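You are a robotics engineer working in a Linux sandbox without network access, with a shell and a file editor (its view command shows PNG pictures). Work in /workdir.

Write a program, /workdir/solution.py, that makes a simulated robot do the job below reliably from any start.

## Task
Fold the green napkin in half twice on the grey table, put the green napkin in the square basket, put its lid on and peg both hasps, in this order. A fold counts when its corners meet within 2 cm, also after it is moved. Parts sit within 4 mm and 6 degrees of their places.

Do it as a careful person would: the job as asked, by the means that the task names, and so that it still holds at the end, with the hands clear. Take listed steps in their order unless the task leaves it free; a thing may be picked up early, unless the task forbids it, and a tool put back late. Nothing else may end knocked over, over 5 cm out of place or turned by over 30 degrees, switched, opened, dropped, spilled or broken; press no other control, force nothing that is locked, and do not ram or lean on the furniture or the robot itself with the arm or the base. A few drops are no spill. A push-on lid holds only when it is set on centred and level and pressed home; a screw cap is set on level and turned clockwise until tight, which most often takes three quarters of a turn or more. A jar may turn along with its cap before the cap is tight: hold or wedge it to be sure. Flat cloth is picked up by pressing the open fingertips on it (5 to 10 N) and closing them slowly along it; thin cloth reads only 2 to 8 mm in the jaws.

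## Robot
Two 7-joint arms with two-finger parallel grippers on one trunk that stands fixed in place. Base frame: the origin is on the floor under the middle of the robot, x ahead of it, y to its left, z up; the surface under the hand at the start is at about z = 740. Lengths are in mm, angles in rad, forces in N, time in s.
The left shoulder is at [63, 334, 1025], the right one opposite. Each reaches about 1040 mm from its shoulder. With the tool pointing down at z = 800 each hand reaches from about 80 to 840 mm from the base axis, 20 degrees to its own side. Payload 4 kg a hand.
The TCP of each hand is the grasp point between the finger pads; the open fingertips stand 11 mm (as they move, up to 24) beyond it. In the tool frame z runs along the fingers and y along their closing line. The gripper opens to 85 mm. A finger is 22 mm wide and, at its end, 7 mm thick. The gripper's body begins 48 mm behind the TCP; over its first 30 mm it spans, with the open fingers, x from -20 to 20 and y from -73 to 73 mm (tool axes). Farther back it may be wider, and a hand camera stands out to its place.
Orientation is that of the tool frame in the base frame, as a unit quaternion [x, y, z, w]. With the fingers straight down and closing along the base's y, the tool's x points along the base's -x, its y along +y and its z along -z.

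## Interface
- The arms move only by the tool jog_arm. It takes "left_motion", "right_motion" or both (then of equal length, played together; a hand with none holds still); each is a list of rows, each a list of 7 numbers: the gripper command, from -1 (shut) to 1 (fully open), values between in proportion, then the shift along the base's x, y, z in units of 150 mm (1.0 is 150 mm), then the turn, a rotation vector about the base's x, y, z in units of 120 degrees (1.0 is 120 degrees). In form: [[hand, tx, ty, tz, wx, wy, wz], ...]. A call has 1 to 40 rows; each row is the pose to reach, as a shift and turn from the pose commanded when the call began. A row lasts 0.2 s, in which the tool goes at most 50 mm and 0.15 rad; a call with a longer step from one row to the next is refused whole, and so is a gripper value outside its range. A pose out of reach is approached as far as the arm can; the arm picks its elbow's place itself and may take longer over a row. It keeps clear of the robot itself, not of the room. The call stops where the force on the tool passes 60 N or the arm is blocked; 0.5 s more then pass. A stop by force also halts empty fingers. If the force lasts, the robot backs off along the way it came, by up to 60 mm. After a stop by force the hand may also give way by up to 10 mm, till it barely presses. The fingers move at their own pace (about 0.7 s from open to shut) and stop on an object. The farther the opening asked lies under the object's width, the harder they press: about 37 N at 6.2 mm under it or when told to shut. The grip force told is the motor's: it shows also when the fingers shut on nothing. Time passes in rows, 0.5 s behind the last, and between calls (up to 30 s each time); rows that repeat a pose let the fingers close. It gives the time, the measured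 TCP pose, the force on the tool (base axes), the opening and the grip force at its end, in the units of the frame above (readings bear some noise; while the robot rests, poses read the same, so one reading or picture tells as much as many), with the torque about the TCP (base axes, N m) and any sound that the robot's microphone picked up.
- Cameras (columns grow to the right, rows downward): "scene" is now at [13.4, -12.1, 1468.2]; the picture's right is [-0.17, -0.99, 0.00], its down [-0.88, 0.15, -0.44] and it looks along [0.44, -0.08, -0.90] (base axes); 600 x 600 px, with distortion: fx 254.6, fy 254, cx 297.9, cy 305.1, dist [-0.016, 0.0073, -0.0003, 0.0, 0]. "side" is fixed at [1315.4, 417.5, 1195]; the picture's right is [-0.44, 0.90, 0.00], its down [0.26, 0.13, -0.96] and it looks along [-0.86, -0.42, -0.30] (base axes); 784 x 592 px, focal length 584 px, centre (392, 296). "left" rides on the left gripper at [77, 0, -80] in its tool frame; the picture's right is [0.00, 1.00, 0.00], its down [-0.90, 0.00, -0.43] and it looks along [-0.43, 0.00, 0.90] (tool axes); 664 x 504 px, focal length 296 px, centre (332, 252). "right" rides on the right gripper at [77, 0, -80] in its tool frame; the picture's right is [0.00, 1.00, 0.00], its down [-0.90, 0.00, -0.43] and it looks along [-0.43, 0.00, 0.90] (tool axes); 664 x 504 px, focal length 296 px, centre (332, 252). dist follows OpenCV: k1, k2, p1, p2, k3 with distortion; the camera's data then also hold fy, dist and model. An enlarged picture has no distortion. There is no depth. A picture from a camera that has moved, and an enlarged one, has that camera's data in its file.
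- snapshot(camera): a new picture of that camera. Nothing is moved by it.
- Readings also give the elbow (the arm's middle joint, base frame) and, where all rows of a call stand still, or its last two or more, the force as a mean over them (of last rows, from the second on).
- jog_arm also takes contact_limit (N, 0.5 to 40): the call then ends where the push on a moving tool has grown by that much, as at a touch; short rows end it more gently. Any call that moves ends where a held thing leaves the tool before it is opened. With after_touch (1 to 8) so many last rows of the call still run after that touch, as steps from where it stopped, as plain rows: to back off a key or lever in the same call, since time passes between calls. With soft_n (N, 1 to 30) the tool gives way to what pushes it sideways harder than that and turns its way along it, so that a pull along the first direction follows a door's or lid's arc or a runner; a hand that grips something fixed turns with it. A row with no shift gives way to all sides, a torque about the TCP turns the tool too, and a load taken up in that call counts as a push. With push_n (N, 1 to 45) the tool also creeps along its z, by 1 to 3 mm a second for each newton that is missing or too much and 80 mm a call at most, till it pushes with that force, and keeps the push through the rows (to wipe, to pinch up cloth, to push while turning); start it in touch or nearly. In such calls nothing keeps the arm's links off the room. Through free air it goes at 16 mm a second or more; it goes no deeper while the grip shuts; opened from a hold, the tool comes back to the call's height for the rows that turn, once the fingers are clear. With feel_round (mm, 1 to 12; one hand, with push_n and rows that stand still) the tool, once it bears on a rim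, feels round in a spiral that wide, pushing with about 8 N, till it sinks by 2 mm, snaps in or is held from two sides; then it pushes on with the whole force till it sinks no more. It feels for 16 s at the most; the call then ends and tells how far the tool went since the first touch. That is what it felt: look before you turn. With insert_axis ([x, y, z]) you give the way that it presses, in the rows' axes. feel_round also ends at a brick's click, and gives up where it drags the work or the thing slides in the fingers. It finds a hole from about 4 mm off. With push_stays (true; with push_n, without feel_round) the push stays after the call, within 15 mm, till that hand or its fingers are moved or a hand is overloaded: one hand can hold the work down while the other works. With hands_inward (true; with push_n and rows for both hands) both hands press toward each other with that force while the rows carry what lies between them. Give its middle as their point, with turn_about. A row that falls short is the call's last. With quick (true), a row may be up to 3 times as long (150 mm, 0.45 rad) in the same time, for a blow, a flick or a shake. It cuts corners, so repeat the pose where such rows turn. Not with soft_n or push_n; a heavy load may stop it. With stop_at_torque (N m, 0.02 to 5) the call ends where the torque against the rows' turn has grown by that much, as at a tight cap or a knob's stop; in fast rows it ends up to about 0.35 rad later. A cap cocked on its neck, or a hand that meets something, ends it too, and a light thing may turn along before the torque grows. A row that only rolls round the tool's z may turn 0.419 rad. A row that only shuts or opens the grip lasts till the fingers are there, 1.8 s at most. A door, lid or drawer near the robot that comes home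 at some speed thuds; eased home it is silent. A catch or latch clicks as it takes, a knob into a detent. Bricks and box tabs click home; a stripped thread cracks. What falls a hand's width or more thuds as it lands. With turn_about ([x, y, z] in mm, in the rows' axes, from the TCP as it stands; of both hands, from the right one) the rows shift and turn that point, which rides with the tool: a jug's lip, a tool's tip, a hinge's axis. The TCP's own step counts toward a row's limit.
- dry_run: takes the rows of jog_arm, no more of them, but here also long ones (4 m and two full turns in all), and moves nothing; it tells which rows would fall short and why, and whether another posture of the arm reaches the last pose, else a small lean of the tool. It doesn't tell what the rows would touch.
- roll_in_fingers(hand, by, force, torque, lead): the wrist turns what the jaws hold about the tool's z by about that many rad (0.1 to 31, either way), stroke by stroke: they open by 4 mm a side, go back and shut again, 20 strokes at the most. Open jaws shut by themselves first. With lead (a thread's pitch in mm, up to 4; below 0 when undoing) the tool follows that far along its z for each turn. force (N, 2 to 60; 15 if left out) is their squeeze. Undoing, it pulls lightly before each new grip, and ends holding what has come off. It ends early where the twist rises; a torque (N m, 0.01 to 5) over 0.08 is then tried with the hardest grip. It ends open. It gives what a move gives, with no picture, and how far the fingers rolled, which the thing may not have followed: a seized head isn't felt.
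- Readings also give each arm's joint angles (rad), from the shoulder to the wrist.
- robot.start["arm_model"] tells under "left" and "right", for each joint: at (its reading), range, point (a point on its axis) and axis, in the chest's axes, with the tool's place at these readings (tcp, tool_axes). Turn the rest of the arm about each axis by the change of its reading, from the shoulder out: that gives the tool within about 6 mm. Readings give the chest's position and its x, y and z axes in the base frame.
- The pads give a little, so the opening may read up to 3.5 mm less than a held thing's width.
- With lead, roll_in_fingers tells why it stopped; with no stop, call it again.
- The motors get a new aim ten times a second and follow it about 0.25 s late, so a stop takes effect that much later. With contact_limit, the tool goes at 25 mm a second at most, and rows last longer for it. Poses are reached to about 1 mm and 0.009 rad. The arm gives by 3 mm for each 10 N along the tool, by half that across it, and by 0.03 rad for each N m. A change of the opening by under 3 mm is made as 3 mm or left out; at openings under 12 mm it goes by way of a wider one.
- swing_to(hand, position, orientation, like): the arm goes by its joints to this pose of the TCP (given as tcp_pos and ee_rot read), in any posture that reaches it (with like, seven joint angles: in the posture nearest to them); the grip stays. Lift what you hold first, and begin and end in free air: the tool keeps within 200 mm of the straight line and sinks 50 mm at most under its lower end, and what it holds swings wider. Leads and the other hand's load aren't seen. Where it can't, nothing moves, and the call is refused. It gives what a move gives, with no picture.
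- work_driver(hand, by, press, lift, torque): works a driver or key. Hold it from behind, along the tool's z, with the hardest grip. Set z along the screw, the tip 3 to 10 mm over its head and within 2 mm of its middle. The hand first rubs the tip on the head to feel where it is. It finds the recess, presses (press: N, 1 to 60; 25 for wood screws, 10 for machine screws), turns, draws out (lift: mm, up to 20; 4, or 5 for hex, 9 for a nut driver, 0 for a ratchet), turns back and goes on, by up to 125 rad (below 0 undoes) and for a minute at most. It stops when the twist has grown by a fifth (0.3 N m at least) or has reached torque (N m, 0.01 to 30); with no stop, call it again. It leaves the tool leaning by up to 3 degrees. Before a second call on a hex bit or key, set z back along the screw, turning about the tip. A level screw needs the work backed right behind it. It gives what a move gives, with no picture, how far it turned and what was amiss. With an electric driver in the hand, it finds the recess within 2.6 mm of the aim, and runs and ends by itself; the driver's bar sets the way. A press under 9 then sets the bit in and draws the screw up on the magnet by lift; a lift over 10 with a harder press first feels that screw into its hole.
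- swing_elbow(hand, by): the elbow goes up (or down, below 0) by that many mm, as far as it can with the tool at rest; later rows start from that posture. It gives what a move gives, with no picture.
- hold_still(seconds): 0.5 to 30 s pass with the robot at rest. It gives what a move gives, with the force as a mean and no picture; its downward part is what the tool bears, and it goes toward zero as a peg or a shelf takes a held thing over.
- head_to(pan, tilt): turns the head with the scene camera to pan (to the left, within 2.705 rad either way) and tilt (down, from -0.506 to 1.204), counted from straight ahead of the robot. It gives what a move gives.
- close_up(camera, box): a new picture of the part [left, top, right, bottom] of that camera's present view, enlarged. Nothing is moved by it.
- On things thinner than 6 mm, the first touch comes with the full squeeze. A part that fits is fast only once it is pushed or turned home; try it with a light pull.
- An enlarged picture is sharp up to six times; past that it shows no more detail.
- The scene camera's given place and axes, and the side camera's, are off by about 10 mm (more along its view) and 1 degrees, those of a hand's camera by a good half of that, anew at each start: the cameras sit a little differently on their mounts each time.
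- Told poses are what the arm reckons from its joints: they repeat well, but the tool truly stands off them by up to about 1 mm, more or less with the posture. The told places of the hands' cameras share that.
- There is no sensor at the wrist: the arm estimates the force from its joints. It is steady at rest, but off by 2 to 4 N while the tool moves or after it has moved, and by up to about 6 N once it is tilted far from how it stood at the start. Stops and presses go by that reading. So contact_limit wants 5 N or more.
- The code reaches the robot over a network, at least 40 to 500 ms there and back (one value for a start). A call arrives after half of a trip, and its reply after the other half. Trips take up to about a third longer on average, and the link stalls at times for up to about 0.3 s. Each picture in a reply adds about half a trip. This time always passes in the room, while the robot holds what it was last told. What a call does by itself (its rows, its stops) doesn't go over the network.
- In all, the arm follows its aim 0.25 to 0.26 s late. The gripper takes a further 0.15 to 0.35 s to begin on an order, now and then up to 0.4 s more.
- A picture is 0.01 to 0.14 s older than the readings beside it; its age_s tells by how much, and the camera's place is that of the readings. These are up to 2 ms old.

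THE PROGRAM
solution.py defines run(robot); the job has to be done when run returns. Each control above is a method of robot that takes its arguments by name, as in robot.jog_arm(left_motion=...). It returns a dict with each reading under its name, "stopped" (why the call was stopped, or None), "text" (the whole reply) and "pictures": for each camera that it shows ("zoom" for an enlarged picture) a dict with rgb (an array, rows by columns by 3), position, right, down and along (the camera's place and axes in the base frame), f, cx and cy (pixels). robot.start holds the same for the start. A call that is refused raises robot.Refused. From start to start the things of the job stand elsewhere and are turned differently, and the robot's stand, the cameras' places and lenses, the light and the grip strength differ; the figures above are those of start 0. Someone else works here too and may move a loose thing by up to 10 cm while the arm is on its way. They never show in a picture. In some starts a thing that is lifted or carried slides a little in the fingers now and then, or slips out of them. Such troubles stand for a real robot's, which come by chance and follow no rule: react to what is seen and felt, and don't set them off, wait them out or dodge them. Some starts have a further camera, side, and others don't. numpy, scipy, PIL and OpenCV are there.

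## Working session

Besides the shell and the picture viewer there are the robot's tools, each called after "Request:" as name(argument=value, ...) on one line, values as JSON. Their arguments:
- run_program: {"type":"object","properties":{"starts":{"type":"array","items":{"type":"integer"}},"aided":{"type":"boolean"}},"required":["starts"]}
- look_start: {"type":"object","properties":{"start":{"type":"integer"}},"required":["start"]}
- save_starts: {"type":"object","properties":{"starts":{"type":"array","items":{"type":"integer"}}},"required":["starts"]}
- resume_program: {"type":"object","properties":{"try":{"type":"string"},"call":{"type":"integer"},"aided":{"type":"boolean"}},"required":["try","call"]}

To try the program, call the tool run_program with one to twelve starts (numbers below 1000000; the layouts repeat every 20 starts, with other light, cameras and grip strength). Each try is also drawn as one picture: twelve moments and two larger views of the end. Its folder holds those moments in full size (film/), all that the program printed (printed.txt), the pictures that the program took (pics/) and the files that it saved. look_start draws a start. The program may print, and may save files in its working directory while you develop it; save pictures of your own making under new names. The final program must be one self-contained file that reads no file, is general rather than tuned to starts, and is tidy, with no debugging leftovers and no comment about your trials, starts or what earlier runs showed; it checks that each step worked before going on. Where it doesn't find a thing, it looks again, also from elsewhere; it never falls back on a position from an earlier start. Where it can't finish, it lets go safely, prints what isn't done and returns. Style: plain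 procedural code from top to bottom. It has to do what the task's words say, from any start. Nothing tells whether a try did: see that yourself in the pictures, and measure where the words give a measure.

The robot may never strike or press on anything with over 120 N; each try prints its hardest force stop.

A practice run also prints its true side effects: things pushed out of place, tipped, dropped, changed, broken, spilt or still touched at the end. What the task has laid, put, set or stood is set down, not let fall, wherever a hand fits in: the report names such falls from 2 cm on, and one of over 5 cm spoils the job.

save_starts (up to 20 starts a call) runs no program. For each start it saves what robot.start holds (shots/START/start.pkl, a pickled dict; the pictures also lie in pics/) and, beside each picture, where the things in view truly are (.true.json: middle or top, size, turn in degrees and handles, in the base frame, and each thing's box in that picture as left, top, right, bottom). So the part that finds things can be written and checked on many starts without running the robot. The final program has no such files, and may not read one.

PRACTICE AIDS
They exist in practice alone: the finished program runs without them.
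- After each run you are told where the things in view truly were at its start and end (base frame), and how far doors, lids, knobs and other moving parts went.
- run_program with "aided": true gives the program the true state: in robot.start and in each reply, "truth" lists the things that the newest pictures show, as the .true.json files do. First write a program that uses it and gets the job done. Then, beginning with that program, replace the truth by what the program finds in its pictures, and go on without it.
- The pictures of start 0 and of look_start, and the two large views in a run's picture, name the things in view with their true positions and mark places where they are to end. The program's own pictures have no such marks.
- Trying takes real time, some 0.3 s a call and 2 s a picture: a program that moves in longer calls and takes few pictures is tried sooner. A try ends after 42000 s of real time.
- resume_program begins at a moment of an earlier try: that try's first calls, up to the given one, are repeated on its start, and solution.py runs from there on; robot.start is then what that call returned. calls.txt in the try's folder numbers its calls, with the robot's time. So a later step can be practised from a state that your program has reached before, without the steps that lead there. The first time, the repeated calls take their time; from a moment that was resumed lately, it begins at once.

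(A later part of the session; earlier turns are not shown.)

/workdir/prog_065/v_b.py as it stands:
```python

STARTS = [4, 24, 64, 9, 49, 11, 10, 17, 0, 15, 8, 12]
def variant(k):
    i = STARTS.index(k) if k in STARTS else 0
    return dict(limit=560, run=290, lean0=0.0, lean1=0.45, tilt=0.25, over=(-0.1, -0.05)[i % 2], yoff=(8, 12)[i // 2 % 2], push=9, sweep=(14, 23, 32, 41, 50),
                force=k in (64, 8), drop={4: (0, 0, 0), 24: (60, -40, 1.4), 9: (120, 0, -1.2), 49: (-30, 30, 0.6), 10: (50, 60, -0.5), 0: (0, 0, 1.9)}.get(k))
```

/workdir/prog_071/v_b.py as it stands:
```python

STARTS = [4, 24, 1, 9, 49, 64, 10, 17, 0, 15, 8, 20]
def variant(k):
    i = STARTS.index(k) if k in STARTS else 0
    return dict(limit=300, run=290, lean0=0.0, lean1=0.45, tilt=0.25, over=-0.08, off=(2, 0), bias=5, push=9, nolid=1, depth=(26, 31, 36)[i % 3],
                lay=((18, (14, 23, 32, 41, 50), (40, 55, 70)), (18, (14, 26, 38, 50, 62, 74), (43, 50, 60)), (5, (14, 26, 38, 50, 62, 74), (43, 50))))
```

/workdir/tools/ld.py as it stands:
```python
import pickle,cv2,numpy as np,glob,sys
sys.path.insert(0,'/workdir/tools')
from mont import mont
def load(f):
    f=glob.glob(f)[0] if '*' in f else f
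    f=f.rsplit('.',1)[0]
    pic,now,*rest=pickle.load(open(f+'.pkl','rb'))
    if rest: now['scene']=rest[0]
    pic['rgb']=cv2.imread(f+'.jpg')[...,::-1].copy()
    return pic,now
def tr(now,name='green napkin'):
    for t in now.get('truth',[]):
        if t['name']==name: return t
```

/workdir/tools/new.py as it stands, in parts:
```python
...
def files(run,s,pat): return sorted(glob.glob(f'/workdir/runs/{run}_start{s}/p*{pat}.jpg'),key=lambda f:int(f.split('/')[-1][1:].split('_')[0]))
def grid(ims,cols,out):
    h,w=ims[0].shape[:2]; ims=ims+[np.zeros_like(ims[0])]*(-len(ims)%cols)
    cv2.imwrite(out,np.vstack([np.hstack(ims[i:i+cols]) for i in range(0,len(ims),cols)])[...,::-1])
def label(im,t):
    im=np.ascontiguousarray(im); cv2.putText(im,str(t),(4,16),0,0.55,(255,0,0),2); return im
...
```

```bash
cd /workdir; cat prog/d_cloth.py
```

```text
# ---------------------------------------------------------------- handling cloth

def two_hands(left, right):
    """A hold: the middle of two fingertip places, their span and their line from right to left. The cameras face outward."""
    return dict(hands=HANDS, middle=(left + right) / 2, span=length(left - right), line=nearest(heading(left - right), np.pi / 2, 2 * np.pi), turned=["right"])


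def one_hand(hand, spot, yaw):
    return dict(hands=(hand,), middle=spot, span=0, line=yaw, turned=[])


def poses_of(hold, z, lean=(0, 0), width=None, **changes):
    """Each hand's pose in a hold, with its fingertips at the height z."""
    hold = {**hold, **changes}
    poses = {}
    for hand in hold["hands"]:
        out = SIDE[hand] * unit(hold["line"]) * (hold["span"] > 0)
        rot = tool(hold["line"] + np.pi * (hand in hold["turned"]), lean + 0.03 * out)
        poses[hand] = pose(hand, at(hold["middle"] + hold["span"] / 2 * out, z), rot) + (width,)
    return poses


def carry(robot, steps, **options):
    return move(robot, cloth=True, **{hand: [poses[hand] for poses in steps] for hand in steps[0]}, **options)


def bring(robot, hold, z, middle, line, top, lean=(0, 0)):
    """Lifts the held cloth from z to top while it turns and goes to its new place."""
    carry(robot, [poses_of(hold, z + (top - z) * rise, s * np.array(lean), middle=hold["middle"] + s * (middle - hold["middle"]),
                           line=hold["line"] + s * (line - hold["line"])) for s, rise in ((0.25, 0.4), (0.5, 0.75), (0.75, 1), (1, 1))])
    hold.update(middle=middle, line=line)


def stroke(robot, hold, rows, **options):
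    """Both hands alike: rows of a shift from where they stand and an opening."""
    return play(robot, {h: [(where(h) + shift, facing(h), width) for shift, width in rows] for h in hold["hands"]}, cloth=True, **options)


def shortening(width):
    """How much the fingertips draw back at this opening."""
    return 57.15 - np.sqrt(57.15 ** 2 - (width / 2 - 5) ** 2)


def holds_cloth(hold):
    return min(map(gap, hold["hands"])) > 1.3


def let_go(robot, hold):
    """Lowers whatever is held to the table, opens and rises."""
    move(robot, cloth=True, **{h: [pose(h, at(tip_of(h), TABLE_Z + 22), tool(yaw_of(h))), (None, None, 50), (None,), pose(h, at(tip_of(h), 860), tool(yaw_of(h)))]
                               for h in hold["hands"]})


def pinch(robot, hold, width, level=TABLE_Z):
    """Presses the open fingertips on the cloth, gathers a ridge between them and takes hold of it."""
    steps = [poses_of(hold, z, width=width) for z in (level + 90, level + 4 - shortening(width))]
    if carry(robot, steps) or any(length(where(hand) - goal[0]) > 25 for hand, goal in steps[1].items()):
        stroke(robot, hold, [(40 * UP, width), (80 * UP, width)])
        return False
    stroke(robot, hold, [(0 * UP, w) for w in np.r_[[width] * 4, np.linspace(width, 14, int((width - 14) / 6) + 1)]], push_n=9)
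    stroke(robot, hold, [(8 * UP, 17)])
    stroke(robot, hold, [(0 * UP, 0)])
    if max(map(gap, hold["hands"])) > 9:
        note(robot.hold_still(seconds=1))
    rep('PINCH')  #D
    if not holds_cloth(hold):
        let_go(robot, hold)
        return False
    return True


def set_free(robot, hand):
    """Opens a little and draws the fingers back along themselves, so that the cloth stays as it lies."""
    back = -45 * facing(hand).apply(UP)
    move(robot, speed=120, **{hand: [(None, None, 22), (None,), (where(hand) + back,), pose(hand, tip_of(hand) + back + 50 * UP, tool(yaw_of(hand)))]})


# ---------------------------------------------------------------- spreading the napkin

def survey(robot, aside=0.0):
    """The napkin's outline as both hands see it from above the lane, and their pictures."""
    for shift in [(0, aside)] * 3 + [(150, 0), (0, -200), (0, 200), (-120, 0)]:
        centre = np.array([480, scene["lane"]]) + shift
        for hand in HANDS:
            stand_ready(robot, hand)
        move(robot, **{h: [pose(h, at(centre + (0, SIDE[h] * 130), 1026), tool(SIDE[h] * np.pi / 2)) + (50,)] for h in HANDS})
        views = {hand: photo(robot, hand) for hand in HANDS}
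        cloth, other = np.zeros((2, 661, 661), bool)
        for hand, half in (("left", np.s_[:, 330:]), ("right", np.s_[:, :330])):
            red, blue = tints(views[hand], centre, 330, LID_Z)
            other[half] = (opened(is_tan(red, blue), 14) | opened(is_red(red, blue), 6))[half]
            cloth[half] = cloth_in(views[hand], centre, 330, TABLE_Z + 1)[half]
        if any(np.abs(patch[:, 1] - scene["lane"]).min() < 185 and patch[:, 0].max() > scene["near"] for patch in patches(other, centre)):
            log('INTRUDER')  #D
            clear_lane(robot)
            continue
        rims = patches(cloth, centre)
        if rims and area(rims[0]) > 0.1 * NAPKIN ** 2:
            return rims[0], views
    raise Failed("the napkin is not in sight")


def find_edge(robot):
    """The table may be used up to the pegs, and on to its near edge if the robot's dark base shows past that."""
    views = survey(robot)[1]
    xs = scene["near"] + np.arange(-235, 16)
    tops = [top_view(views[hand], np.array([xs[125], scene["lane"] + SIDE[hand] * 135]), 125, TABLE_Z).max(2) for hand in HANDS]
    dark = np.hstack([opened(top < 0.45 * np.median(top[-15:]), 4) for top in tops]).mean(1) > 0.1
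    if dark[85:].any():
        scene["near"] = min(scene["near"], xs[dark].max() + 15)
    log('NEAR', scene['near'])  #D


def sides_of(rim, liking):
    """Pairs of the outline's tips with the way out across them, the likeliest edge of the napkin first."""
    tips = cv2.approxPolyDP(cv2.convexHull(rim.astype(np.float32)), 8, True)[:, 0]
    sides = []
    for i, j in zip(*np.triu_indices(len(tips), 1)):
        a, b = sorted((tips[i], tips[j]), key=lambda tip: -tip[1])
        way = unit(heading(a - b) + np.pi / 2)
        way *= np.sign(way @ (a - rim.mean(0)))
        bulge = ((rim - a) @ way).max()
        dent = -min(0, *(inside(rim, point) for point in np.linspace(a, b, 12)))
        crooked = [np.mean([abs(inside(rim, tip - s * way)) for s in (25, 50, 75, 100, 125)]) for tip in (a, b)]
        score = min(length(a - b), NAPKIN - 14) - 1.2 * bulge - 0.6 * dent - 1.5 * np.minimum(crooked, 25).sum() + dice.normal(0, 6)
        score = a @ unit(0.95) + b @ unit(-0.95) if liking is None else score + liking(way)
        if 150 < length(a - b) < NAPKIN + 31:
            sides.append((score, a, b, way, max(crooked) + bulge < 14))
    return [side[1:] for side in sorted(sides, key=lambda side: -side[0])]


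def pinch_spots(rim, line, footprint):
    """For each hand the places that it reaches with both fingers on the cloth and clear of the basket and the lid."""
    origin, axes = rim.mean(0), axes_of(line)
    cloth = cv2.fillPoly(np.zeros((601, 601), np.uint8), [np.round((rim - origin) @ axes.T + 300)[:, ::-1].astype(np.int32)], 1)
    blocked = paint(cloth.shape, [(polygon - origin) @ axes.T + 300 for polygon in outlines(scene["lid"]) + outlines(scene["basket"])])
    fits = cv2.erode(cloth, np.ones(footprint, np.uint8)) > cv2.dilate(blocked, np.ones((75, 135), np.uint8))
    spots = origin + (np.argwhere(fits) - 300) @ axes
    return {h: spots[(spots[:, 0] > scene["near"] + 32) & (np.abs(length(spots - SHOULDER[h][:2]) - 488) < 224)] for h in HANDS}


def edge_hold(rim, liking):
    """A hold on the two ends of an edge, and whether that edge will face ahead (1) or back (-1)."""
    for a, b, way, clean in sides_of(rim, liking):
        spots = pinch_spots(rim, heading(a - b), (27, 75) if clean else (17, 65))
        if not all(map(len, spots.values())):
            continue
        for tips in sorted([(a, b), (b, a)], key=lambda tips: (tips[1] - tips[0]) @ (0.6 * np.sign(way[1]), 1)):
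            found = np.array([spots[hand][length(spots[hand] - tip).argmin()] for hand, tip in zip(HANDS, tips)])
            hold = two_hands(*found)
            inward = {h for h, spot in zip(HANDS, found) if np.pi / 2 + SIDE[h] * (hold["line"] - np.pi / 2 - bearing(h, spot)) > 2.7}
            hold["turned"] = inward ^ {"right"}
            if length(found - tips).max() < 105 and hold["span"] > (190 if inward else 130) and np.sin(hold["line"]) > -0.35:
                return hold, np.sign(way @ unit(hold["line"] - np.pi / 2))
    return None


def tip_hold(rim, way, footprint=(17, 65)):
    """A hold for one hand on the cloth's farthest part along way, and whether that faces ahead or back."""
    spots = pinch_spots(rim, np.pi / 2, footprint)
    for hand in HANDS[::1 if rim.mean(0)[1] + 100 * way[1] > 0 else -1]:
        if len(spots[hand]):
            hold = one_hand(hand, spots[hand][np.argmax(spots[hand] @ way)], np.pi / 2)
            return dict(hold, turned=["right"]), np.sign(way[0])
    return None


def away_from_fold(rim):
    """The way in from the outline's longest side, which in a doubled napkin is likely its fold."""
    tips = cv2.approxPolyDP(cv2.convexHull(rim.astype(np.float32)), 15, True)[:, 0]
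    i = length(tips - np.roll(tips, 1, 0)).argmax()
    way = unit(heading(tips[i] - tips[i - 1]) + np.pi / 2)
    return way * np.sign(way @ (rim.mean(0) - tips[i]))


def pull_taut(robot, hold, z):
    """Draws the hands apart till the edge between them is taut. Gives the hold, which is one hand's if the other has lost it."""
    carry(robot, [poses_of(hold, z, span=345)], contact_limit=5)
    if holds_cloth(hold):
        return dict(hold, span=length(tip_of("left") - tip_of("right")) - 5)
    empty, hand = sorted(HANDS, key=gap)
    log('LOST', empty)  #D
    move(robot, **{empty: [(None, None, 50)]})
    step_aside(robot, empty)
    return dict(hold, hands=(hand,), span=0)


def draw_out(robot, hold, ahead, z):
    """Hangs the held napkin up, pulls its edge taut and draws it out flat along the lane.

    Drawn ahead by two hands, it first hangs down before the table, whose edge strips curled corners open.
    """
    lane, near = scene["lane"], scene["near"]
    start = max(near + 495, 780) if ahead < 0 else np.clip(near - 70, 150, 235) if hold["span"] else 325
    hold["span"] *= 0.98
    carry(robot, [poses_of(hold, z)])
    bring(robot, hold, z, np.array([start, lane]), np.pi / 2, 1090)
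    if hold["span"]:
        hold = pull_taut(robot, hold, 1090)
    if ahead < 0:
        path, end = [(start - 45, 1055), (start - 125, 1010)], max(near + 95, 365)
    elif hold["span"]:
        path, end = [(start, 970), (start + 65, 915), (start + 165, 835), (start + 265, 780)], max(near + 290, 635)
    else:
        path, end = [(325, 1090), (370, 1055), (450, 1010)], 725
    path += [(end, 770), (end, 760), (end - ahead * 18, 744)]
    carry(robot, [poses_of(hold, z, middle=np.array([x, lane])) for x, z in path], speed=200)
    rep('laid')  #D
    rows = [(0, 0)] * 4 + [(w / 2, w) for w in (14, 23, 32, 41, 50)] + [(x, 50) for x in (40, 55, 70)]
    stroke(robot, hold, [(np.array([ahead * x, 0, -shortening(max(w, 10))]), w) for x, w in rows], push_n=9)
    rep('swept')  #D
    stroke(robot, hold, [(25 * UP, 50), (60 * UP, 50)])


def spread(robot, hold, ahead):
    log('HOLD', hold['hands'], J(hold['middle']), 'span %.0f line %.2f' % (hold['span'], hold['line']), hold['turned'], ahead)  #D
    for idle in set(HANDS) - set(hold["hands"]):
        step_aside(robot, idle)
    if not pinch(robot, hold, 50):
        return False
    draw_out(robot, hold, ahead, 800)
    return True


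def press(robot, hold):
    """Presses the shut fingertips on the cloth, which takes a curl out."""
    if not carry(robot, [poses_of(hold, TABLE_Z + z, width=0) for z in (47, 17, 4)]):
        stroke(robot, hold, [(0 * UP, 0)] * 4, push_n=9)
    rep('PRESS', hold['hands'])  #D
    stroke(robot, hold, [(20 * UP, 0), (45 * UP, 0)])


def four_sided(rim):
    """The corners of the outline if it is about the square of the whole napkin, else None."""
    corners = corners_of(rim)
    sides = length(corners - np.roll(corners, 1, 0)) - NAPKIN
    stray = max(abs(inside(rim, point)) for i in range(4) for point in np.linspace(corners[i - 1], corners[i], 21)[3:-3])
    log('SHAPE area %.2f' % (area(rim) / NAPKIN ** 2), J(sides), 'stray %.0f' % stray, truth('napkin'))  #D
    return corners if np.abs(sides).max() < 24 and stray < 10 else None


def read_pattern(views, corners):
    """By the checks: where the napkin's corners and the middles of its edges belong, and how its pattern lies."""
    spots = np.r_[CORNERS, (CORNERS + np.roll(CORNERS, -1, 0)) / 2]
    guesses = np.r_[corners, (corners + np.roll(corners, -1, 0)) / 2]
    readings = []
    for pattern in CORNERS * CHECK_SHIFT:
        places = np.array([on_pattern(views["left" if spot[1] > 0 else "right"], guess, lie_of(corners), spot * NAPKIN / 2, pattern, TABLE_Z + 2)[0]
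                           for guess, spot in zip(guesses, spots)])
        readings.append((np.abs(places - guesses).sum(), places[:4], places[4:], pattern))
    return min(readings, key=lambda reading: reading[0])[1:]


def toward(way, bonus):
    return lambda out: bonus * (out @ way > 0.8)


def flatten(robot, liking):
    """Spreads the napkin till it lies flat with its corners out. Gives its corners, its edges' middles and its pattern.

    A tucked corner is turned to the near side and drawn over the table's edge; if it stays, it is turned on.
    The cloth gives more along one diagonal, so it is also turned till its pattern lies the way that the folds need.
    """
    shares, tucked = [], None
    for _ in range(36):
        if now['t'] > V['limit']: raise Failed('time')  #D
        rim, views = survey(robot)
        outline = four_sided(rim)
        if outline is not None:
            corners, middles, pattern = read_pattern(views, outline)
            missing = np.array([-inside(rim, point) for point in np.r_[corners, middles]])
            sides = length(corners - np.roll(corners, 1, 0))
            skew = length(corners[0] - corners[2]) - length(corners[1] - corners[3])  #D
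            log('FLAT missing', J(missing), 'sides', J(sides), 'skew %.0f' % skew, J(corners), J(pattern))  #D
            if np.abs(missing[4:]).max() < 8 and missing[:4].max() > 9:
                again, tucked = tucked == missing[:4].argmax(), missing[:4].argmax()
                far, side = CORNERS[tucked]
                liking = toward((0, dice.choice((-1, 1))) if again else (0, side) if far > 0 else (1, 0), 200)
            elif np.abs(missing).max() < 9:
                if pattern[0] * pattern[1] < 0:
                    liking = toward((0, 1 if scene["lane"] < 0 else -1), 200)
                elif tucked is not None:
                    inward, tucked = (corners.mean(0) - corners) * 0.05, None
                    press(robot, two_hands(corners[3] + inward[3], corners[2] + inward[2]))
                    continue
                elif sides.min() > NAPKIN - 15 and np.abs(corners[:, 1] - scene["lane"]).max() < 212:
                    return corners, middles, pattern
        shares.append(area(rim) / NAPKIN ** 2)
        plan = None
        if len(shares) >= 3 and max(shares[-3:]) < 0.58 and min(shares[-2:]) > 0.37:
            plan, shares = tip_hold(rim, away_from_fold(rim), (71, 111)), []
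        plan = plan or edge_hold(rim, liking) or tip_hold(rim, unit(dice.uniform(-np.pi, np.pi)))
        if plan and spread(robot, *plan):
            liking = toward((plan[1], 0), -70)
        elif plan and (liking or len(shares) > 1):
            liking = toward(plan[1] * unit(plan[0]["line"] - np.pi / 2), -100)
    raise Failed("the napkin would not lie flat")
```

```bash
cd /workdir; cat prog/dbg.py prog/v_b.py tools/build.sh tools/lg.sh tools/new.py tools/ed.py; ls runs/073_start136 | head -100; cat runs/073_start136/log.txt | tail -40
```

```text
import time, pickle
LOG = open('log.txt', 'w'); T0 = time.time(); NPIC = [0]; TAG = ['']; V = {}
def log(*a): print('%4.0f' % now['t'], *a, file=LOG, flush=True)
def J(a, n=0): return str((np.round(np.array(a, float), n) if n else np.round(np.array(a, float)).astype(int)).tolist()).replace(' ', '')
def truth(name):
    T = [t for t in now.get('truth', []) if t['name'] in ('green ' + name, 'plaited ' + name, 'basket ' + name)]
    return 'T ' + ' '.join(J(t['own_corners']) + ' top%d' % (t['top_z'] - 740) if name == 'napkin' else J(t['centre']) + ' %d/%d' % (nearest(t['yaw'] + 90, 0, 180), t['tilt']) for t in T)
def meet(lie=0):
    T = [t for t in now.get('truth', []) if t['name'] == 'green napkin']
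    if not T: return ''
    c = np.array(T[0]['own_corners'], float); d = length(c[:, None] - c).max(); d2 = length(c[:, None, :2] - c[:, :2]).max()
    if 'order' in V: c = c[V['order']]
    return 'MEET %.0f/%.0f D%s CBA ' % (d, d2, J(c[0])) + ' '.join(J([*(axes_of(lie) @ (p - c[0])[:2]), p[2] - c[0][2]]) for p in c[1:])
def set_order(corners):
    T = [t for t in now.get('truth', []) if t['name'] == 'green napkin']
    if T: V['order'] = [int(length(np.array(T[0]['own_corners'])[:, :2] - corners[i]).argmin()) for i in (3, 0, 1, 2)]
def rep(tag, hands=HANDS):
    log(tag, 'wall=%.0f' % (time.time() - T0), ' | '.join('%s %s F%s w%.1f g%.0f q7 %.1f' % (h[0], J(where(h), 1), J(now[h + '_contact_force']), gap(h), now[h + '_grasp_force'], now[h + '_joint angles'][6]) for h in hands))
def keep(pic, hand):
    NPIC[0] += 1; name = 'p%02d_%s_%s' % (NPIC[0], hand, TAG[0] or __import__('sys')._getframe(2).f_code.co_name); TAG[0] = ''
    cv2.imwrite(name + '.jpg', pic['rgb'][..., ::-1], [1, 95])
    pickle.dump((dict(corrected({k: v for k, v in pic.items() if k != 'rgb'}, camera[hand]['error']), white=camera[hand]['white']), dict(now), dict(scene)), open(name + '.pkl', 'wb'))
def see(robot, tag, hand='right'):
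    if 'truth' not in robot.start: return
    TAG[0] = tag; photo(robot, hand); log('##', tag, 'p%d' % NPIC[0], '%.1f/%.1f' % (gap('left'), gap('right')), truth('peg' if 'hole' in tag else 'napkin'))
def short(state, stopped, options):
    for h in state:
        e = length(where(h) - state[h][0]), (facing(h) * state[h][1].inv()).magnitude()
        if not stopped and (e[0] > 9 or e[1] > 0.05) and 'push_n' not in options: log('SHORT', h, np.round(e, 2), J(state[h][0]), now[h + '_joint angles'], __import__('sys')._getframe(2).f_code.co_name)
LAYOUTS = {0: [413, -354, 1079, 376, 18, 1059, 13, -12, 1468], 1: [478, -259, 996, 441, 132, 1071, 14, -8, 1472], 2: [470, -561, 1019, 376, 0, 1042, 3, -18, 1466], 3: [498, -382, 1021, 535, 97, 1003, 27, -9, 1486], 4: [519, -430, 1044, 454, 75, 1024, 10, -3, 1469], 5: [508, -530, 1034, 376, 10, 992, 28, -19, 1490], 6: [480, -518, 1078, 374, 41, 1059, 18, -14, 1477], 7: [492, -569, 1017, 376, -10, 1035, 20, -22, 1481], 8: [461, -473, 1084, 375, 21, 1009, 18, -15, 1477], 9: [420, -345, 1087, 541, 48, 1092, 22, -10, 1481], 10: [500, -373, 1010, 455, 67, 1073, 9, -16, 1470], 11: [472, -270, 1027, 520, 159, 1024, 10, -10, 1470], 12: [496, -223, 1001, 525, 142, 1033, 24, -6, 1482], 13: [472, -344, 1054, 375, 28, 1035, 15, -9, 1474], 14: [469, -370, 1079, 376, 27, 1017, 9, -13, 1470], 15: [434, -327, 1078, 376, 18, 1005, 16, -11, 1475], 16: [490, -236, 993, 502, 209, 1035, 10, -1, 1468], 17: [462, -286, 1014, 436, 146, 1094, 6, -4, 1466], 18: [486, -243, 1025, 436, 145, 1094, 15, -3, 1474], 19: [407, -477, 1099, 543, -27, 1060, 26, -7, 1486], 20: [474, -410, 1015, 458, 44, 1000, 13, -16, 1473], 24: [464, -284, 1082, 457, 56, 1012, 26, -5, 1485], 26: [483, -404, 1053, 375, -28, 1098, 9, -12, 1470], 28: [463, -423, 1014, 454, 76, 1031, 11, -14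, 1471], 29: [466, -281, 1046, 450, 97, 1098, 20, -11, 1478], 30: [481, -356, 1016, 536, 86, 1002, 20, -16, 1478], 32: [526, -263, 992, 437, 143, 1077, 18, -3, 1476], 33: [432, -329, 1053, 374, 42, 1045, 21, -11, 1480], 44: [532, -348, 991, 452, 84, 1062, 22, -6, 1480], 46: [416, -352, 1078, 457, 49, 1002, 12, -16, 1473], 49: [430, -332, 1078, 454, 72, 1047, 18, -8, 1477], 53: [467, -277, 1016, 374, 41, 1016, 35, -10, 1498], 64: [517, -355, 1005, 528, 128, 1005, 26, -6, 1485], 66: [469, -428, 993, 376, 5, 1012, 16, -17, 1476], 69: [472, -413, 1056, 531, 116, 993, 25, -7, 1483], 84: [437, -324, 1082, 539, 74, 1090, 21, -5, 1479], 86: [451, -435, 1067, 542, 40, 1096, 20, -17, 1480], 89: [465, -281, 1070, 374, 35, 1033, 25, -9, 1484]}
def begin(robot):
    v = np.array(list(robot.start['right_tcp_pos']) + list(robot.start['left_tcp_pos']) + list(robot.start['pictures']['scene']['position']))
    k = min(LAYOUTS, key=lambda k: np.abs(v - LAYOUTS[k]).sum())
    V.update(variant(k)); log('layout', k, V)
def drop_peg(robot, spare):
    dx, dy, yaw = V.pop('drop'); rot = tool(yaw, 0.9 * unit(yaw + np.pi * (abs(yaw) < 1)))
    move(robot, right=[(at(where('right'), 900),), pose('right', at(spare + (dx, dy), 880), rot), pose('right', at(spare + (dx, dy), 800), rot), (None, None, 45), (None,), pose('right', at(spare + (dx, dy), 900), rot)])
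    log('DROPPED')

def variant(k):
    return dict(limit=500)
#!/bin/bash
# build.sh variant-file : development build
cd /workdir/prog; cat a_base.py b_see.py c_things.py d_cloth.py e_fold.py f_shut.py dbg.py $1 > ../solution.py; python -m py_compile ../solution.py
#!/bin/bash
# lg.sh run pattern starts... : compact log lines
r=$1; p=$2; shift 2
for s in "$@"; do echo "== $s"; grep -E "$p" runs/${r}_start$s/log.txt | sed -E 's/,74[012]\]/]/g; s/stopped stopped in row [0-9]+ /STOP /; s/; the commanded.*//; s/wall=[0-9]+ //' | cut -c1-${W:-175}; done
import sys; sys.path.insert(0,'/workdir/tools')
from ld import *
log=lambda *a:None
for f in ('a_base','b_see','c_things','d_cloth','e_fold','f_shut'): exec(open(f'/workdir/prog/{f}.py').read())
J=lambda a,n=0:str((np.round(a,n) if n else np.round(a).astype(int)).tolist()).replace(' ','')
def files(run,s,pat): return sorted(glob.glob(f'/workdir/runs/{run}_start{s}/p*{pat}.jpg'),key=lambda f:int(f.split('/')[-1][1:].split('_')[0]))
def grid(ims,cols,out):
    h,w=ims[0].shape[:2]; ims=ims+[np.zeros_like(ims[0])]*(-len(ims)%cols)
    cv2.imwrite(out,np.vstack([np.hstack(ims[i:i+cols]) for i in range(0,len(ims),cols)])[...,::-1])
def label(im,t):
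    im=np.ascontiguousarray(im); cv2.putText(im,str(t),(4,16),0,0.55,(255,0,0),2); return im
def surveys(run,s):
    out=[]
    for L in files(run,s,'left_survey'):
        n=int(L.split('/')[-1][1:].split('_')[0]); R=glob.glob(L.rsplit('/',1)[0]+'/p%02d_right_survey.jpg'%(n+1))[0]
        (a,st),(b,st2)=load(L),load(R); st['truth']=st.get('truth',[])+st2.get('truth',[]); out.append(({'left':a,'right':b},st))
    return out
def mosaic(v,c,half,z=741,step=1.0):
    a,b=top_view(v['left'],c,half,z,step),top_view(v['right'],c,half,z,step); n=a.shape[1]//2; a[:,:n]=b[:,:n]; return np.ascontiguousarray(a[::-1,::-1])
def mark(im,c,half,p,col,step=1.0,t=None):
    uv=(int((c[1]+half-p[1])/step),int((c[0]+half-p[0])/step)); cv2.circle(im,uv,3,col,-1)
    if t is not None: cv2.putText(im,str(t),(uv[0]+4,uv[1]-4),0,0.5,col,2)
def sub(f,a,b,n=1):
    s=open('/workdir/prog/'+f).read(); assert s.count(a)>=1,(f,a); open('/workdir/prog/'+f,'w').write(s.replace(a,b) if n==0 else s.replace(a,b,n))
def between(f,a,b,new):
    s=open('/workdir/prog/'+f).read(); i=s.index(a); j=s.index(b,i) if b else len(s); open('/workdir/prog/'+f,'w').write(s[:i]+new+s[j:])
calls.txt
film
film.png
log.txt
p01_left_look_down.jpg
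p01_left_look_down.pkl
p02_right_look_down.jpg
p02_right_look_down.pkl
p03_left_calibrate.jpg
p03_left_calibrate.pkl
p04_right_calibrate.jpg
p04_right_calibrate.pkl
p05_left_calibrate.jpg
p05_left_calibrate.pkl
p06_right_calibrate.jpg
p06_right_calibrate.pkl
p07_left_calibrate.jpg
p07_left_calibrate.pkl
p08_right_calibrate.jpg
p08_right_calibrate.pkl
p09_left_calibrate.jpg
p09_left_calibrate.pkl
p10_right_calibrate.jpg
p10_right_calibrate.pkl
p11_right_look_down.jpg
p11_right_look_down.pkl
p12_right_look_down.jpg
p12_right_look_down.pkl
p13_left_look_down.jpg
p13_left_look_down.pkl
p14_left_look_down.jpg
p14_left_look_down.pkl
p15_left_look_down.jpg
p15_left_look_down.pkl
p16_left_survey.jpg
p16_left_survey.pkl
p17_right_survey.jpg
p17_right_survey.pkl
p18_left_survey.jpg
p18_left_survey.pkl
p19_right_survey.jpg
p19_right_survey.pkl
p20_left_survey.jpg
p20_left_survey.pkl
p21_right_survey.jpg
p21_right_survey.pkl
p22_left_survey.jpg
p22_left_survey.pkl
p23_right_survey.jpg
p23_right_survey.pkl
p24_left_survey.jpg
p24_left_survey.pkl
p25_right_survey.jpg
p25_right_survey.pkl
p26_left_survey.jpg
p26_left_survey.pkl
p27_right_survey.jpg
p27_right_survey.pkl
p28_left_survey.jpg
p28_left_survey.pkl
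p29_right_survey.jpg
p29_right_survey.pkl
p30_left_fold_twice.jpg
p30_left_fold_twice.pkl
p31_right_look_down.jpg
p31_right_look_down.pkl
p32_left_survey.jpg
p32_left_survey.pkl
p33_right_survey.jpg
p33_right_survey.pkl
p34_right_look_down.jpg
p34_right_look_down.pkl
p35_right_look_down.jpg
p35_right_look_down.pkl
p36_left_look_down.jpg
p36_left_look_down.pkl
p37_left_look_down.jpg
p37_left_look_down.pkl
p38_left_look_down.jpg
p38_left_look_down.pkl
p39_right_look_down.jpg
p39_right_look_down.pkl
p40_right_look_down.jpg
p40_right_look_down.pkl
p41_right_look_down.jpg
p41_right_look_down.pkl
p42_right_look_down.jpg
p42_right_look_down.pkl
p43_right_look_down.jpg
p43_right_look_down.pkl
p44_right_look_down.jpg
p44_right_look_down.pkl
p45_right_look_down.jpg
p45_right_look_down.pkl
p46_right_overhole.jpg
p46_right_overhole.pkl
p47_right_look_down.jpg
p47_right_look_down.pkl
p48_right_look_down.jpg
p48_right_look_down.pkl
 291 HAULED wall=1988 r [525.3,-280.4,791.5] F[-2,0,1] w2.8 g29 q7 -0.5
 295 LOCATE basket 800.0 [527.9,-205.8] -2.1 side 238.8 seen 1.00 T [528,-205,770] -2/0
 295 INSIDE room -6 lie 0.62 [21,-13] MEET 11/9 D[580,-98,746] CBA [-4,0,6] [-8,5,6] [-5,3,9]
 302 SLID wall=2079 r [528.9,-206.9,758.3] F[1,0,6] w85.8 g2 q7 -0.2
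 305 LOCATE basket 800.0 [528.3,-206.3] -2.1 side 238.6 seen 1.00 T [528,-205,770] -2/0
 305 INSIDE room 25 lie 0.01 [1,-1] MEET 10/9 D[622,-124,746] CBA [-3,1,5] [-7,5,5] [-5,3,8]
 305 PACKET share 1.01 contrast 0.13 top [616,-124] lie -0.03 tip 3 beyond [6,5] MEET 10/9 D[622,-124,746] CBA [-3,1,5] [-7,5,5] [-5,3,8]
 305 DONE folding the napkin and putting it in the basket t=305
 309 LOCATE lid 752.0 [431.9,464.6] 0.0 side 237.9 seen 1.00 T [429,466,759] 0/0
 310 KNOB [-2.0,0.8]
 317 stopped stopped in row 3 (left hand): the force on the tool changed by as much as was asked; the commanded pose now lies on the 
 319 knob wall=2142 l [432.0,464.7,782.4] F[0,1,3] w25.9 g30 q7 0.3
 324 stopped stopped in row 1 (left hand): the force on the tool changed by as much as was asked; the commanded pose now lies on the 
 324 touch 1.0 wall=2161 l [449.4,154.8,782.3] F[-1,1,2] w25.9 g29 q7 -0.4
 328 LOCATE lid 752.0 [449.5,153.7] -2.6 side 237.8 seen 1.00 T [447,155,759] -3/0
 333 LOCATE basket 800.0 [527.8,-205.8] -2.0 side 239.0 seen 1.00 T [528,-205,770] -2/0
 336 LOCATE lid 752.0 [446.5,155.4] -2.5 side 239.1 seen 1.00 T [447,155,759] -3/0
 338 KNOB [0.6,-0.6]
 345 stopped stopped in row 3 (right hand): the force on the tool changed by as much as was asked; the commanded pose now lies on the
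 346 knob wall=2231 r [446.6,155.9,781.9] F[-1,0,0] w25.5 g29 q7 -0.5
 351 stopped stopped in row 1 (right hand): the force on the tool changed by as much as was asked; the commanded pose now lies on the
 351 touch 0.4 wall=2248 r [528.0,-205.2,833.7] F[0,0,4] w25.5 g29 q7 0.1
 356 LOCATE lid 804.0 [528.9,-206.4] -1.6 side 239.1 seen 1.00 T [528,-206,811] -2/0
 356 DONE putting the lid on t=356
 357 LOCATE lid 804.0 [528.3,-206.1] -1.6 side 238.2 seen 1.00 T [528,-206,811] -2/0
 357 EMPTY [[393.4,-202.2],[663.2,-209.9]] heads [[342.9,-149.2]] T [319,-142,760] -25/0 [279,-260,760] 1/0
 360 PEGS [[320,-143],[280,-261]] T [319,-142,760] -25/0 [279,-260,760] 1/0
 362 PEG [279.5,-261.1,772.0] shank [0,0] cam [297,-251,1011] T [319,-142,760] -25/0 [279,-260,760] 1/0
 368 peg wall=2294 r [281.2,-260.5,786.3] F[-1,0,2] w23.1 g28 q7 0.0
 370 ## overhole p46 85.0/23.1 T [319,-142,760] -25/0 [393,-202,835] 1/2
 372 stopped stopped in row 1 (right hand): the force on the tool changed by as much as was asked; the commanded pose now lies on the
 372 touch -0.9 wall=2317 r [394.2,-201.8,830.6] F[0,-2,3] w22.8 g29 q7 -0.0
 376 LOCATE lid 804.0 [528.2,-206.9] -1.4 side 238.4 seen 1.00 T [528,-206,811] -2/0
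 376 EMPTY [[663.1,-210.2]] heads [[393.4,-202.2],[342.5,-149.4]] T [319,-142,760] -25/0 [393,-201,801] 6/0
 378 PEGS [[319,-143]] T [319,-142,760] -25/0 [393,-201,801] 6/0
 380 PEG [320.1,-142.5,772.0] shank [0,0] cam [319,-139,1022] T [319,-142,760] -25/0 [393,-201,801] 6/0
 386 peg wall=2359 r [320.1,-142.4,787.1] F[-1,-1,1] w0.0 g23 q7 0.1
 390 LOCATE lid 804.0 [528.3,-207.2] -1.5 side 238.2 seen 1.00 T [528,-206,811] -2/0
 390 EMPTY [[663.3,-210.6]] heads [[393.3,-201.8]] T [139,-652,10] -42/79 [393,-201,801] 6/0
 419 FAILED a peg is not in sight
```

```bash
cd /workdir; tail -32 runs/073_start136/calls.txt | cut -c1-260; ls runs/073_start136/film runs/073_start136/pics | head -30; cat runs/073_start136/printed.txt; echo; sed -n '/DONE putting the lid/,$p' runs/073_start107/log.txt | cut -c1-200 | head -30
```

```text
177 376.1 s jog_arm
178 376.3 s snapshot
179 378.3 s jog_arm
180 378.4 s snapshot
181 380.4 s jog_arm
182 380.6 s snapshot
183 382.3 s jog_arm
184 384.2 s jog_arm
185 386.1 s jog_arm
186 388.2 s jog_arm
187 390.2 s jog_arm
188 390.4 s snapshot
189 392.4 s jog_arm
190 392.6 s snapshot
191 395.3 s jog_arm
192 395.5 s snapshot
193 398.5 s jog_arm
194 398.6 s snapshot
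195 401.8 s jog_arm
196 402.0 s snapshot
197 404.9 s jog_arm
198 405.1 s snapshot
199 407.9 s jog_arm
200 408.1 s snapshot
201 411.0 s jog_arm
202 411.2 s snapshot
203 414.0 s jog_arm
204 414.1 s snapshot
205 419.4 s jog_arm
206 419.6 s snapshot
207 421.5 s jog_arm
208 423.2 s jog_arm
runs/073_start136/film:
00_0s.png
01_28s.png
02_46s.png
03_77s.png
04_97s.png
05_124s.png
06_155s.png
07_201s.png
08_241s.png
09_305s.png
10_360s.png
11_423s.png

runs/073_start136/pics:
000_left.json
000_left.png
000_right.json
000_right.png
000_scene.json
000_scene.png
000_side.json
000_side.png
006_left.json
006_left.png
008_right.json
008_right.png
010_left.json
010_left.png
011_right.json
Stopped: a peg is not in sight. Not done: pegging the hasps.

 317 DONE putting the lid on t=317
 318 LOCATE lid 804.0 [497.5,-365.8] 87.9 side 237.6 seen 1.00 T [498,-366,811] 88/0
 318 EMPTY [[492.6,-500.7],[502.4,-230.9]] heads [[310.0,-483.4],[331.1,-313.9]] T [310,-307,760] -37/0 [286,-498,760] 2/0
 320 PEGS [[286,-498],[310,-307]] T [310,-307,760] -37/0 [286,-498,760] 2/0
 321 PEG [310.1,-307.1,772.0] shank [0,0] cam [324,-303,1016] T [310,-307,760] -37/0 [286,-498,760] 2/0
 327 peg wall=1944 r [312.6,-307.2,787.1] F[1,-2,1] w0.0 g15 q7 -0.4
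 331 LOCATE lid 804.0 [497.6,-365.4] 87.9 side 237.6 seen 1.00 T [498,-366,811] 88/0
 331 EMPTY [[492.7,-500.3],[502.6,-230.5]] heads [[355.1,-380.9],[310.3,-482.8]] T [330,-394,752] -76/90 [286,-498,760] 2/0
 333 PEGS [[326,-383],[286,-498]] T [330,-394,752] -76/90 [286,-498,760] 2/0
 335 PEG [327.5,-383.8,751.5] shank [6,-27] cam [337,-382,1018] T [330,-394,752] -76/90 [286,-498,760] 2/0
 340 stopped stopped in row 1 (right hand): the force on the tool changed by as much as was asked; the commanded pose now lies on the
 344 LOCATE lid 804.0 [497.6,-365.6] 87.9 side 237.7 seen 1.00 T [498,-366,811] 88/0
 344 EMPTY [[492.6,-500.5],[502.6,-230.6]] heads [[354.4,-380.7],[309.8,-483.0]] T [330,-394,752] -76/90 [286,-498,760] 2/0
 346 PEGS [[326,-383],[286,-497]] T [330,-394,752] -76/90 [286,-498,760] 2/0
 348 PEG [326.7,-384.2,751.5] shank [7,-27] cam [337,-382,1017] T [330,-394,752] -76/90 [286,-498,760] 2/0
 353 stopped stopped in row 1 (right hand): the force on the tool changed by as much as was asked; the commanded pose now lies on the
 358 LOCATE lid 804.0 [497.6,-365.6] 87.9 side 237.8 seen 1.00 T [498,-366,811] 88/0
 358 EMPTY [[492.7,-500.5],[502.5,-230.7]] heads [[355.4,-380.7],[310.2,-483.0]] T [330,-394,752] -76/90 [286,-498,760] 2/0
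 360 PEGS [[326,-383],[286,-498]] T [330,-394,752] -76/90 [286,-498,760] 2/0
 361 PEG [327.7,-383.7,751.5] shank [6,-27] cam [337,-384,1017] T [330,-394,752] -76/90 [286,-498,760] 2/0
 366 stopped stopped in row 1 (right hand): the force on the tool passed its limit at 60 N (the readings are from after the stop); th
 370 LOCATE lid 804.0 [497.7,-365.9] 87.9 side 237.8 seen 1.00 T [498,-366,811] 88/0
 370 EMPTY [[492.7,-500.8],[502.6,-231.0]] heads [[354.7,-381.2],[310.3,-483.3]] T [330,-394,752] -76/90 [286,-498,760] 2/0
 372 PEGS [[326,-383],[286,-497]] T [330,-394,752] -76/90 [286,-498,760] 2/0
 374 PEG [327.7,-383.6,751.5] shank [6,-27] cam [338,-383,1017] T [330,-394,752] -76/90 [286,-498,760] 2/0
 379 stopped stopped in row 1 (right hand): the force on the tool changed by as much as was asked; the commanded pose now lies on the
 383 LOCATE lid 804.0 [497.7,-365.7] 87.9 side 237.7 seen 1.00 T [498,-366,811] 88/0
 383 EMPTY [[492.7,-500.6],[502.7,-230.8]] heads [[354.8,-380.7],[309.9,-483.3]] T [330,-394,752] -76/90 [286,-498,760] 2/0
 386 PEGS [[326,-383],[286,-498]] T [330,-394,752] -76/90 [286,-498,760] 2/0
 388 PEG [327.5,-383.7,751.5] shank [6,-27] cam [337,-383,1017] T [330,-394,752] -76/90 [286,-498,760] 2/0
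```

```bash
cd /workdir; ls runs/073_start136 | grep -v '^p[0-9]'; grep -H " peg wall" runs/*/log.txt | sed -E 's/wall=[0-9]+ //; s#runs/##; s#/log.txt##' | awk '{print $1,$2,$5,$6,$7,$8,$10}' | tr '\n' ';' | fold -w 230 | head -70
```

```text
calls.txt
film
film.png
log.txt
pics
printed.txt
solution.py
046_start0: 401 [317.1,-258.1,787.9] F[-1,0,0] w22.3 g37 1.1;046_start0: 441 [328.5,-425.2,786.5] F[0,0,0] w22.8 g36 -0.8;046_start12: 376 [404.0,-341.4,788.3] F[0,-1,1] w22.9 g35 0.2;046_start12: 399 [406.8,-185.2,787.2] F[0,-2,1
] w22.9 g36 0.2;046_start29: 422 [361.2,-392.2,786.6] F[2,0,5] w22.9 g24 -0.2;046_start29: 446 [344.9,-224.0,787.6] F[2,-2,1] w22.9 g24 -0.5;046_start44: 260 [324.7,-348.2,787.2] F[0,-2,0] w0.0 g15 -0.1;046_start44: 277 [336.2,-41
6.8,766.1] F[3,-4,-1] w22.4 g20 -1.4;046_start44: 302 [332.7,-222.2,787.3] F[1,-3,1] w22.8 g20 1.4;046_start49: 314 [342.1,-224.9,787.7] F[1,0,-1] w0.0 g21 -0.6;046_start49: 333 [314.2,-289.4,766.2] F[0,-1,-1] w22.8 g26 -1.8;046_s
tart49: 373 [358.5,-391.0,787.3] F[1,0,0] w22.8 g27 1.1;046_start8: 351 [282.0,-406.4,786.9] F[-2,1,2] w22.8 g38 -0.2;046_start8: 371 [293.0,-279.3,786.4] F[0,0,1] w22.8 g38 -0.4;065_start10: 694 [323.8,-433.6,787.2] F[0,4,3] w22.
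9 g35 -0.5;065_start10: 715 [340.0,-285.9,786.9] F[0,2,2] w22.9 g35 1.1;065_start10: 760 [429.1,-359.2,787.6] F[1,3,3] w35.7 g35 1.2;065_start10: 780 [430.3,-360.9,788.0] F[1,4,4] w35.7 g35 1.2;065_start10: 799 [428.8,-363.6,787.4
] F[1,3,3] w35.7 g34 1.2;065_start10: 818 [430.0,-364.0,787.2] F[-1,3,2] w35.7 g35 1.2;065_start10: 838 [429.6,-365.9,788.2] F[-2,4,11] w35.7 g34 1.2;065_start10: 858 [430.1,-366.6,787.3] F[1,2,1] w35.7 g35 1.2;065_start10: 878 [4
27.3,45.0,765.5] F[1,1,4] w22.3 g35 2.7;065_start11: 659 [287.6,-365.1,787.2] F[0,0,1] w22.8 g25 -0.4;065_start11: 677 [294.7,-243.4,787.3] F[1,0,1] w23.2 g25 -0.6;065_start15: 534 [299.1,-369.6,787.5] F[-1,-1,0] w22.5 g35 -0.1;06
5_start15: 553 [276.9,-222.2,786.1] F[-1,0,0] w22.8 g35 -0.2;065_start4: 291 [324.8,-347.2,787.2] F[-2,1,1] w22.9 g29 -0.3;065_start4: 310 [332.8,-221.3,787.5] F[-2,1,1] w22.9 g28 -0.9;065_start4: 332 [355.9,-14.1,765.2] F[-1,2,0]
 w22.9 g28 2.1;065_start49: 529 [343.4,-224.5,787.2] F[2,1,1] w22.8 g26 -0.8;065_start49: 552 [358.9,-391.0,787.6] F[1,0,1] w22.8 g27 0.5;065_start49: 581 [359.5,-42.8,768.6] F[2,0,-1] w22.8 g27 -0.1;065_start49: 611 [464.4,-9.2,7
66.0] F[0,1,0] w22.8 g27 -2.0;065_start8: 665 [281.8,-406.0,787.6] F[-2,1,0] w22.8 g37 -0.3;065_start8: 686 [294.1,-280.3,787.3] F[-1,1,1] w22.8 g38 -0.4;072_start102: 371 [294.2,-306.7,787.0] F[-1,0,2] w22.9 g30 -0.4;072_start102
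: 391 [299.1,-487.9,787.2] F[0,1,2] w22.9 g30 -0.1;072_start105: 317 [367.0,-447.4,787.8] F[0,0,0] w22.8 g36 -0.2;072_start105: 354 [406.6,-315.8,786.8] F[-1,1,2] w22.8 g36 -0.3;072_start113: 388 [339.1,-385.7,787.3] F[-2,0,1] w0.
0 g22 0.1;072_start113: 406 [317.1,-467.0,765.3] F[-2,-1,-2] w22.4 g29 -3.0;072_start113: 447 [349.3,-251.8,787.3] F[0,0,2] w22.4 g29 -0.2;072_start114: 445 [326.2,-399.7,788.0] F[0,0,0] w22.4 g26 -0.3;072_start114: 464 [361.1,-27
9.8,787.8] F[0,-1,0] w22.8 g26 -0.4;072_start116: 334 [280.1,-259.7,787.2] F[0,0,2] w22.8 g27 -0.3;072_start116: 355 [318.6,-142.8,787.3] F[0,0,1] w22.8 g27 -0.2;072_start119: 314 [321.6,-373.4,787.5] F[-1,-2,1] w22.8 g24 -0.7;072
_start119: 333 [364.2,-505.3,787.5] F[-1,0,2] w22.8 g24 -0.5;073_start100: 315 [314.8,-257.5,787.1] F[-1,1,1] w22.4 g29 1.1;073_start100: 354 [327.9,-425.1,787.6] F[-1,1,0] w22.9 g29 -0.8;073_start103: 555 [280.0,-237.9,787.5] F[0
,-1,-1] w22.3 g29 -0.2;073_start103: 581 [303.1,-357.2,787.2] F[1,-1,0] w22.9 g29 -0.0;073_start106: 326 [306.6,-303.7,787.0] F[-2,1,-1] w22.5 g35 -0.7;073_start106: 361 [288.1,-444.6,787.2] F[-3,-1,2] w22.8 g36 -0.6;073_start107:
 327 [312.6,-307.2,787.1] F[1,-2,1] w0.0 g15 -0.4;073_start109: 464 [342.7,-225.4,787.1] F[2,0,-1] w22.8 g37 -0.4;073_start109: 481 [358.6,-392.6,786.8] F[4,1,-1] w22.8 g37 -0.0;073_start111: 416 [287.8,-365.3,787.0] F[1,1,2] w22.
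9 g34 -0.4;073_start111: 446 [295.0,-243.5,786.8] F[1,0,2] w23.1 g33 -0.6;073_start112: 312 [406.7,-339.4,787.1] F[0,1,-1] w22.8 g44 0.2;073_start112: 332 [405.9,-183.7,787.0] F[1,2,-1] w22.8 g44 0.2;073_start113: 398 [338.3,-385.
4,788.1] F[-2,-1,3] w22.7 g29 -0.2;073_start113: 418 [349.5,-252.2,787.6] F[-1,-1,3] w22.4 g29 -0.3;073_start117: 330 [225.9,-328.2,785.4] F[0,1,2] w22.4 g31 0.1;073_start117: 356 [224.6,-198.2,785.7] F[0,1,2] w22.8 g31 0.0;073_st
art118: 337 [322.2,-310.2,787.1] F[1,0,0] w22.9 g19 -0.2;073_start118: 373 [352.0,-168.9,787.1] F[0,-1,0] w0.0 g16 -0.4;073_start118: 386 [314.3,-200.7,768.3] F[0,-1,-1] w23.1 g19 -0.0;073_start118: 412 [433.3,8.0,765.4] F[2,-3,-1
] w22.4 g20 -2.1;073_start132: 466 [406.4,-340.8,787.3] F[3,2,-2] w22.8 g43 0.2;073_start132: 491 [407.7,-184.4,787.3] F[1,2,0] w22.8 g43 0.2;073_start136: 368 [281.2,-260.5,786.3] F[-1,0,2] w23.1 g28 0.0;073_start136: 386 [320.1,
-142.4,787.1] F[-1,-1,1] w0.0 g23 0.1;
```

```bash
cd /workdir; python - <<'E'
exec(open('tools/new.py').read())
ims=[]
for s,ns in ((136,None),(107,None)):
    fs=files('073',s,'')
    for f in fs:
        p,st=load(f)
        if (s==136 and 379<st['t']<391) or (s==107 and 320.5<st['t']<336):
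            ims.append(label(cv2.resize(p['rgb'],None,fx=.75,fy=.75),'%d t=%.0f'%(s,st['t'])))
print(len(ims))
grid(ims[:6],3,'v/a.jpg')
E
```

```text
6
```

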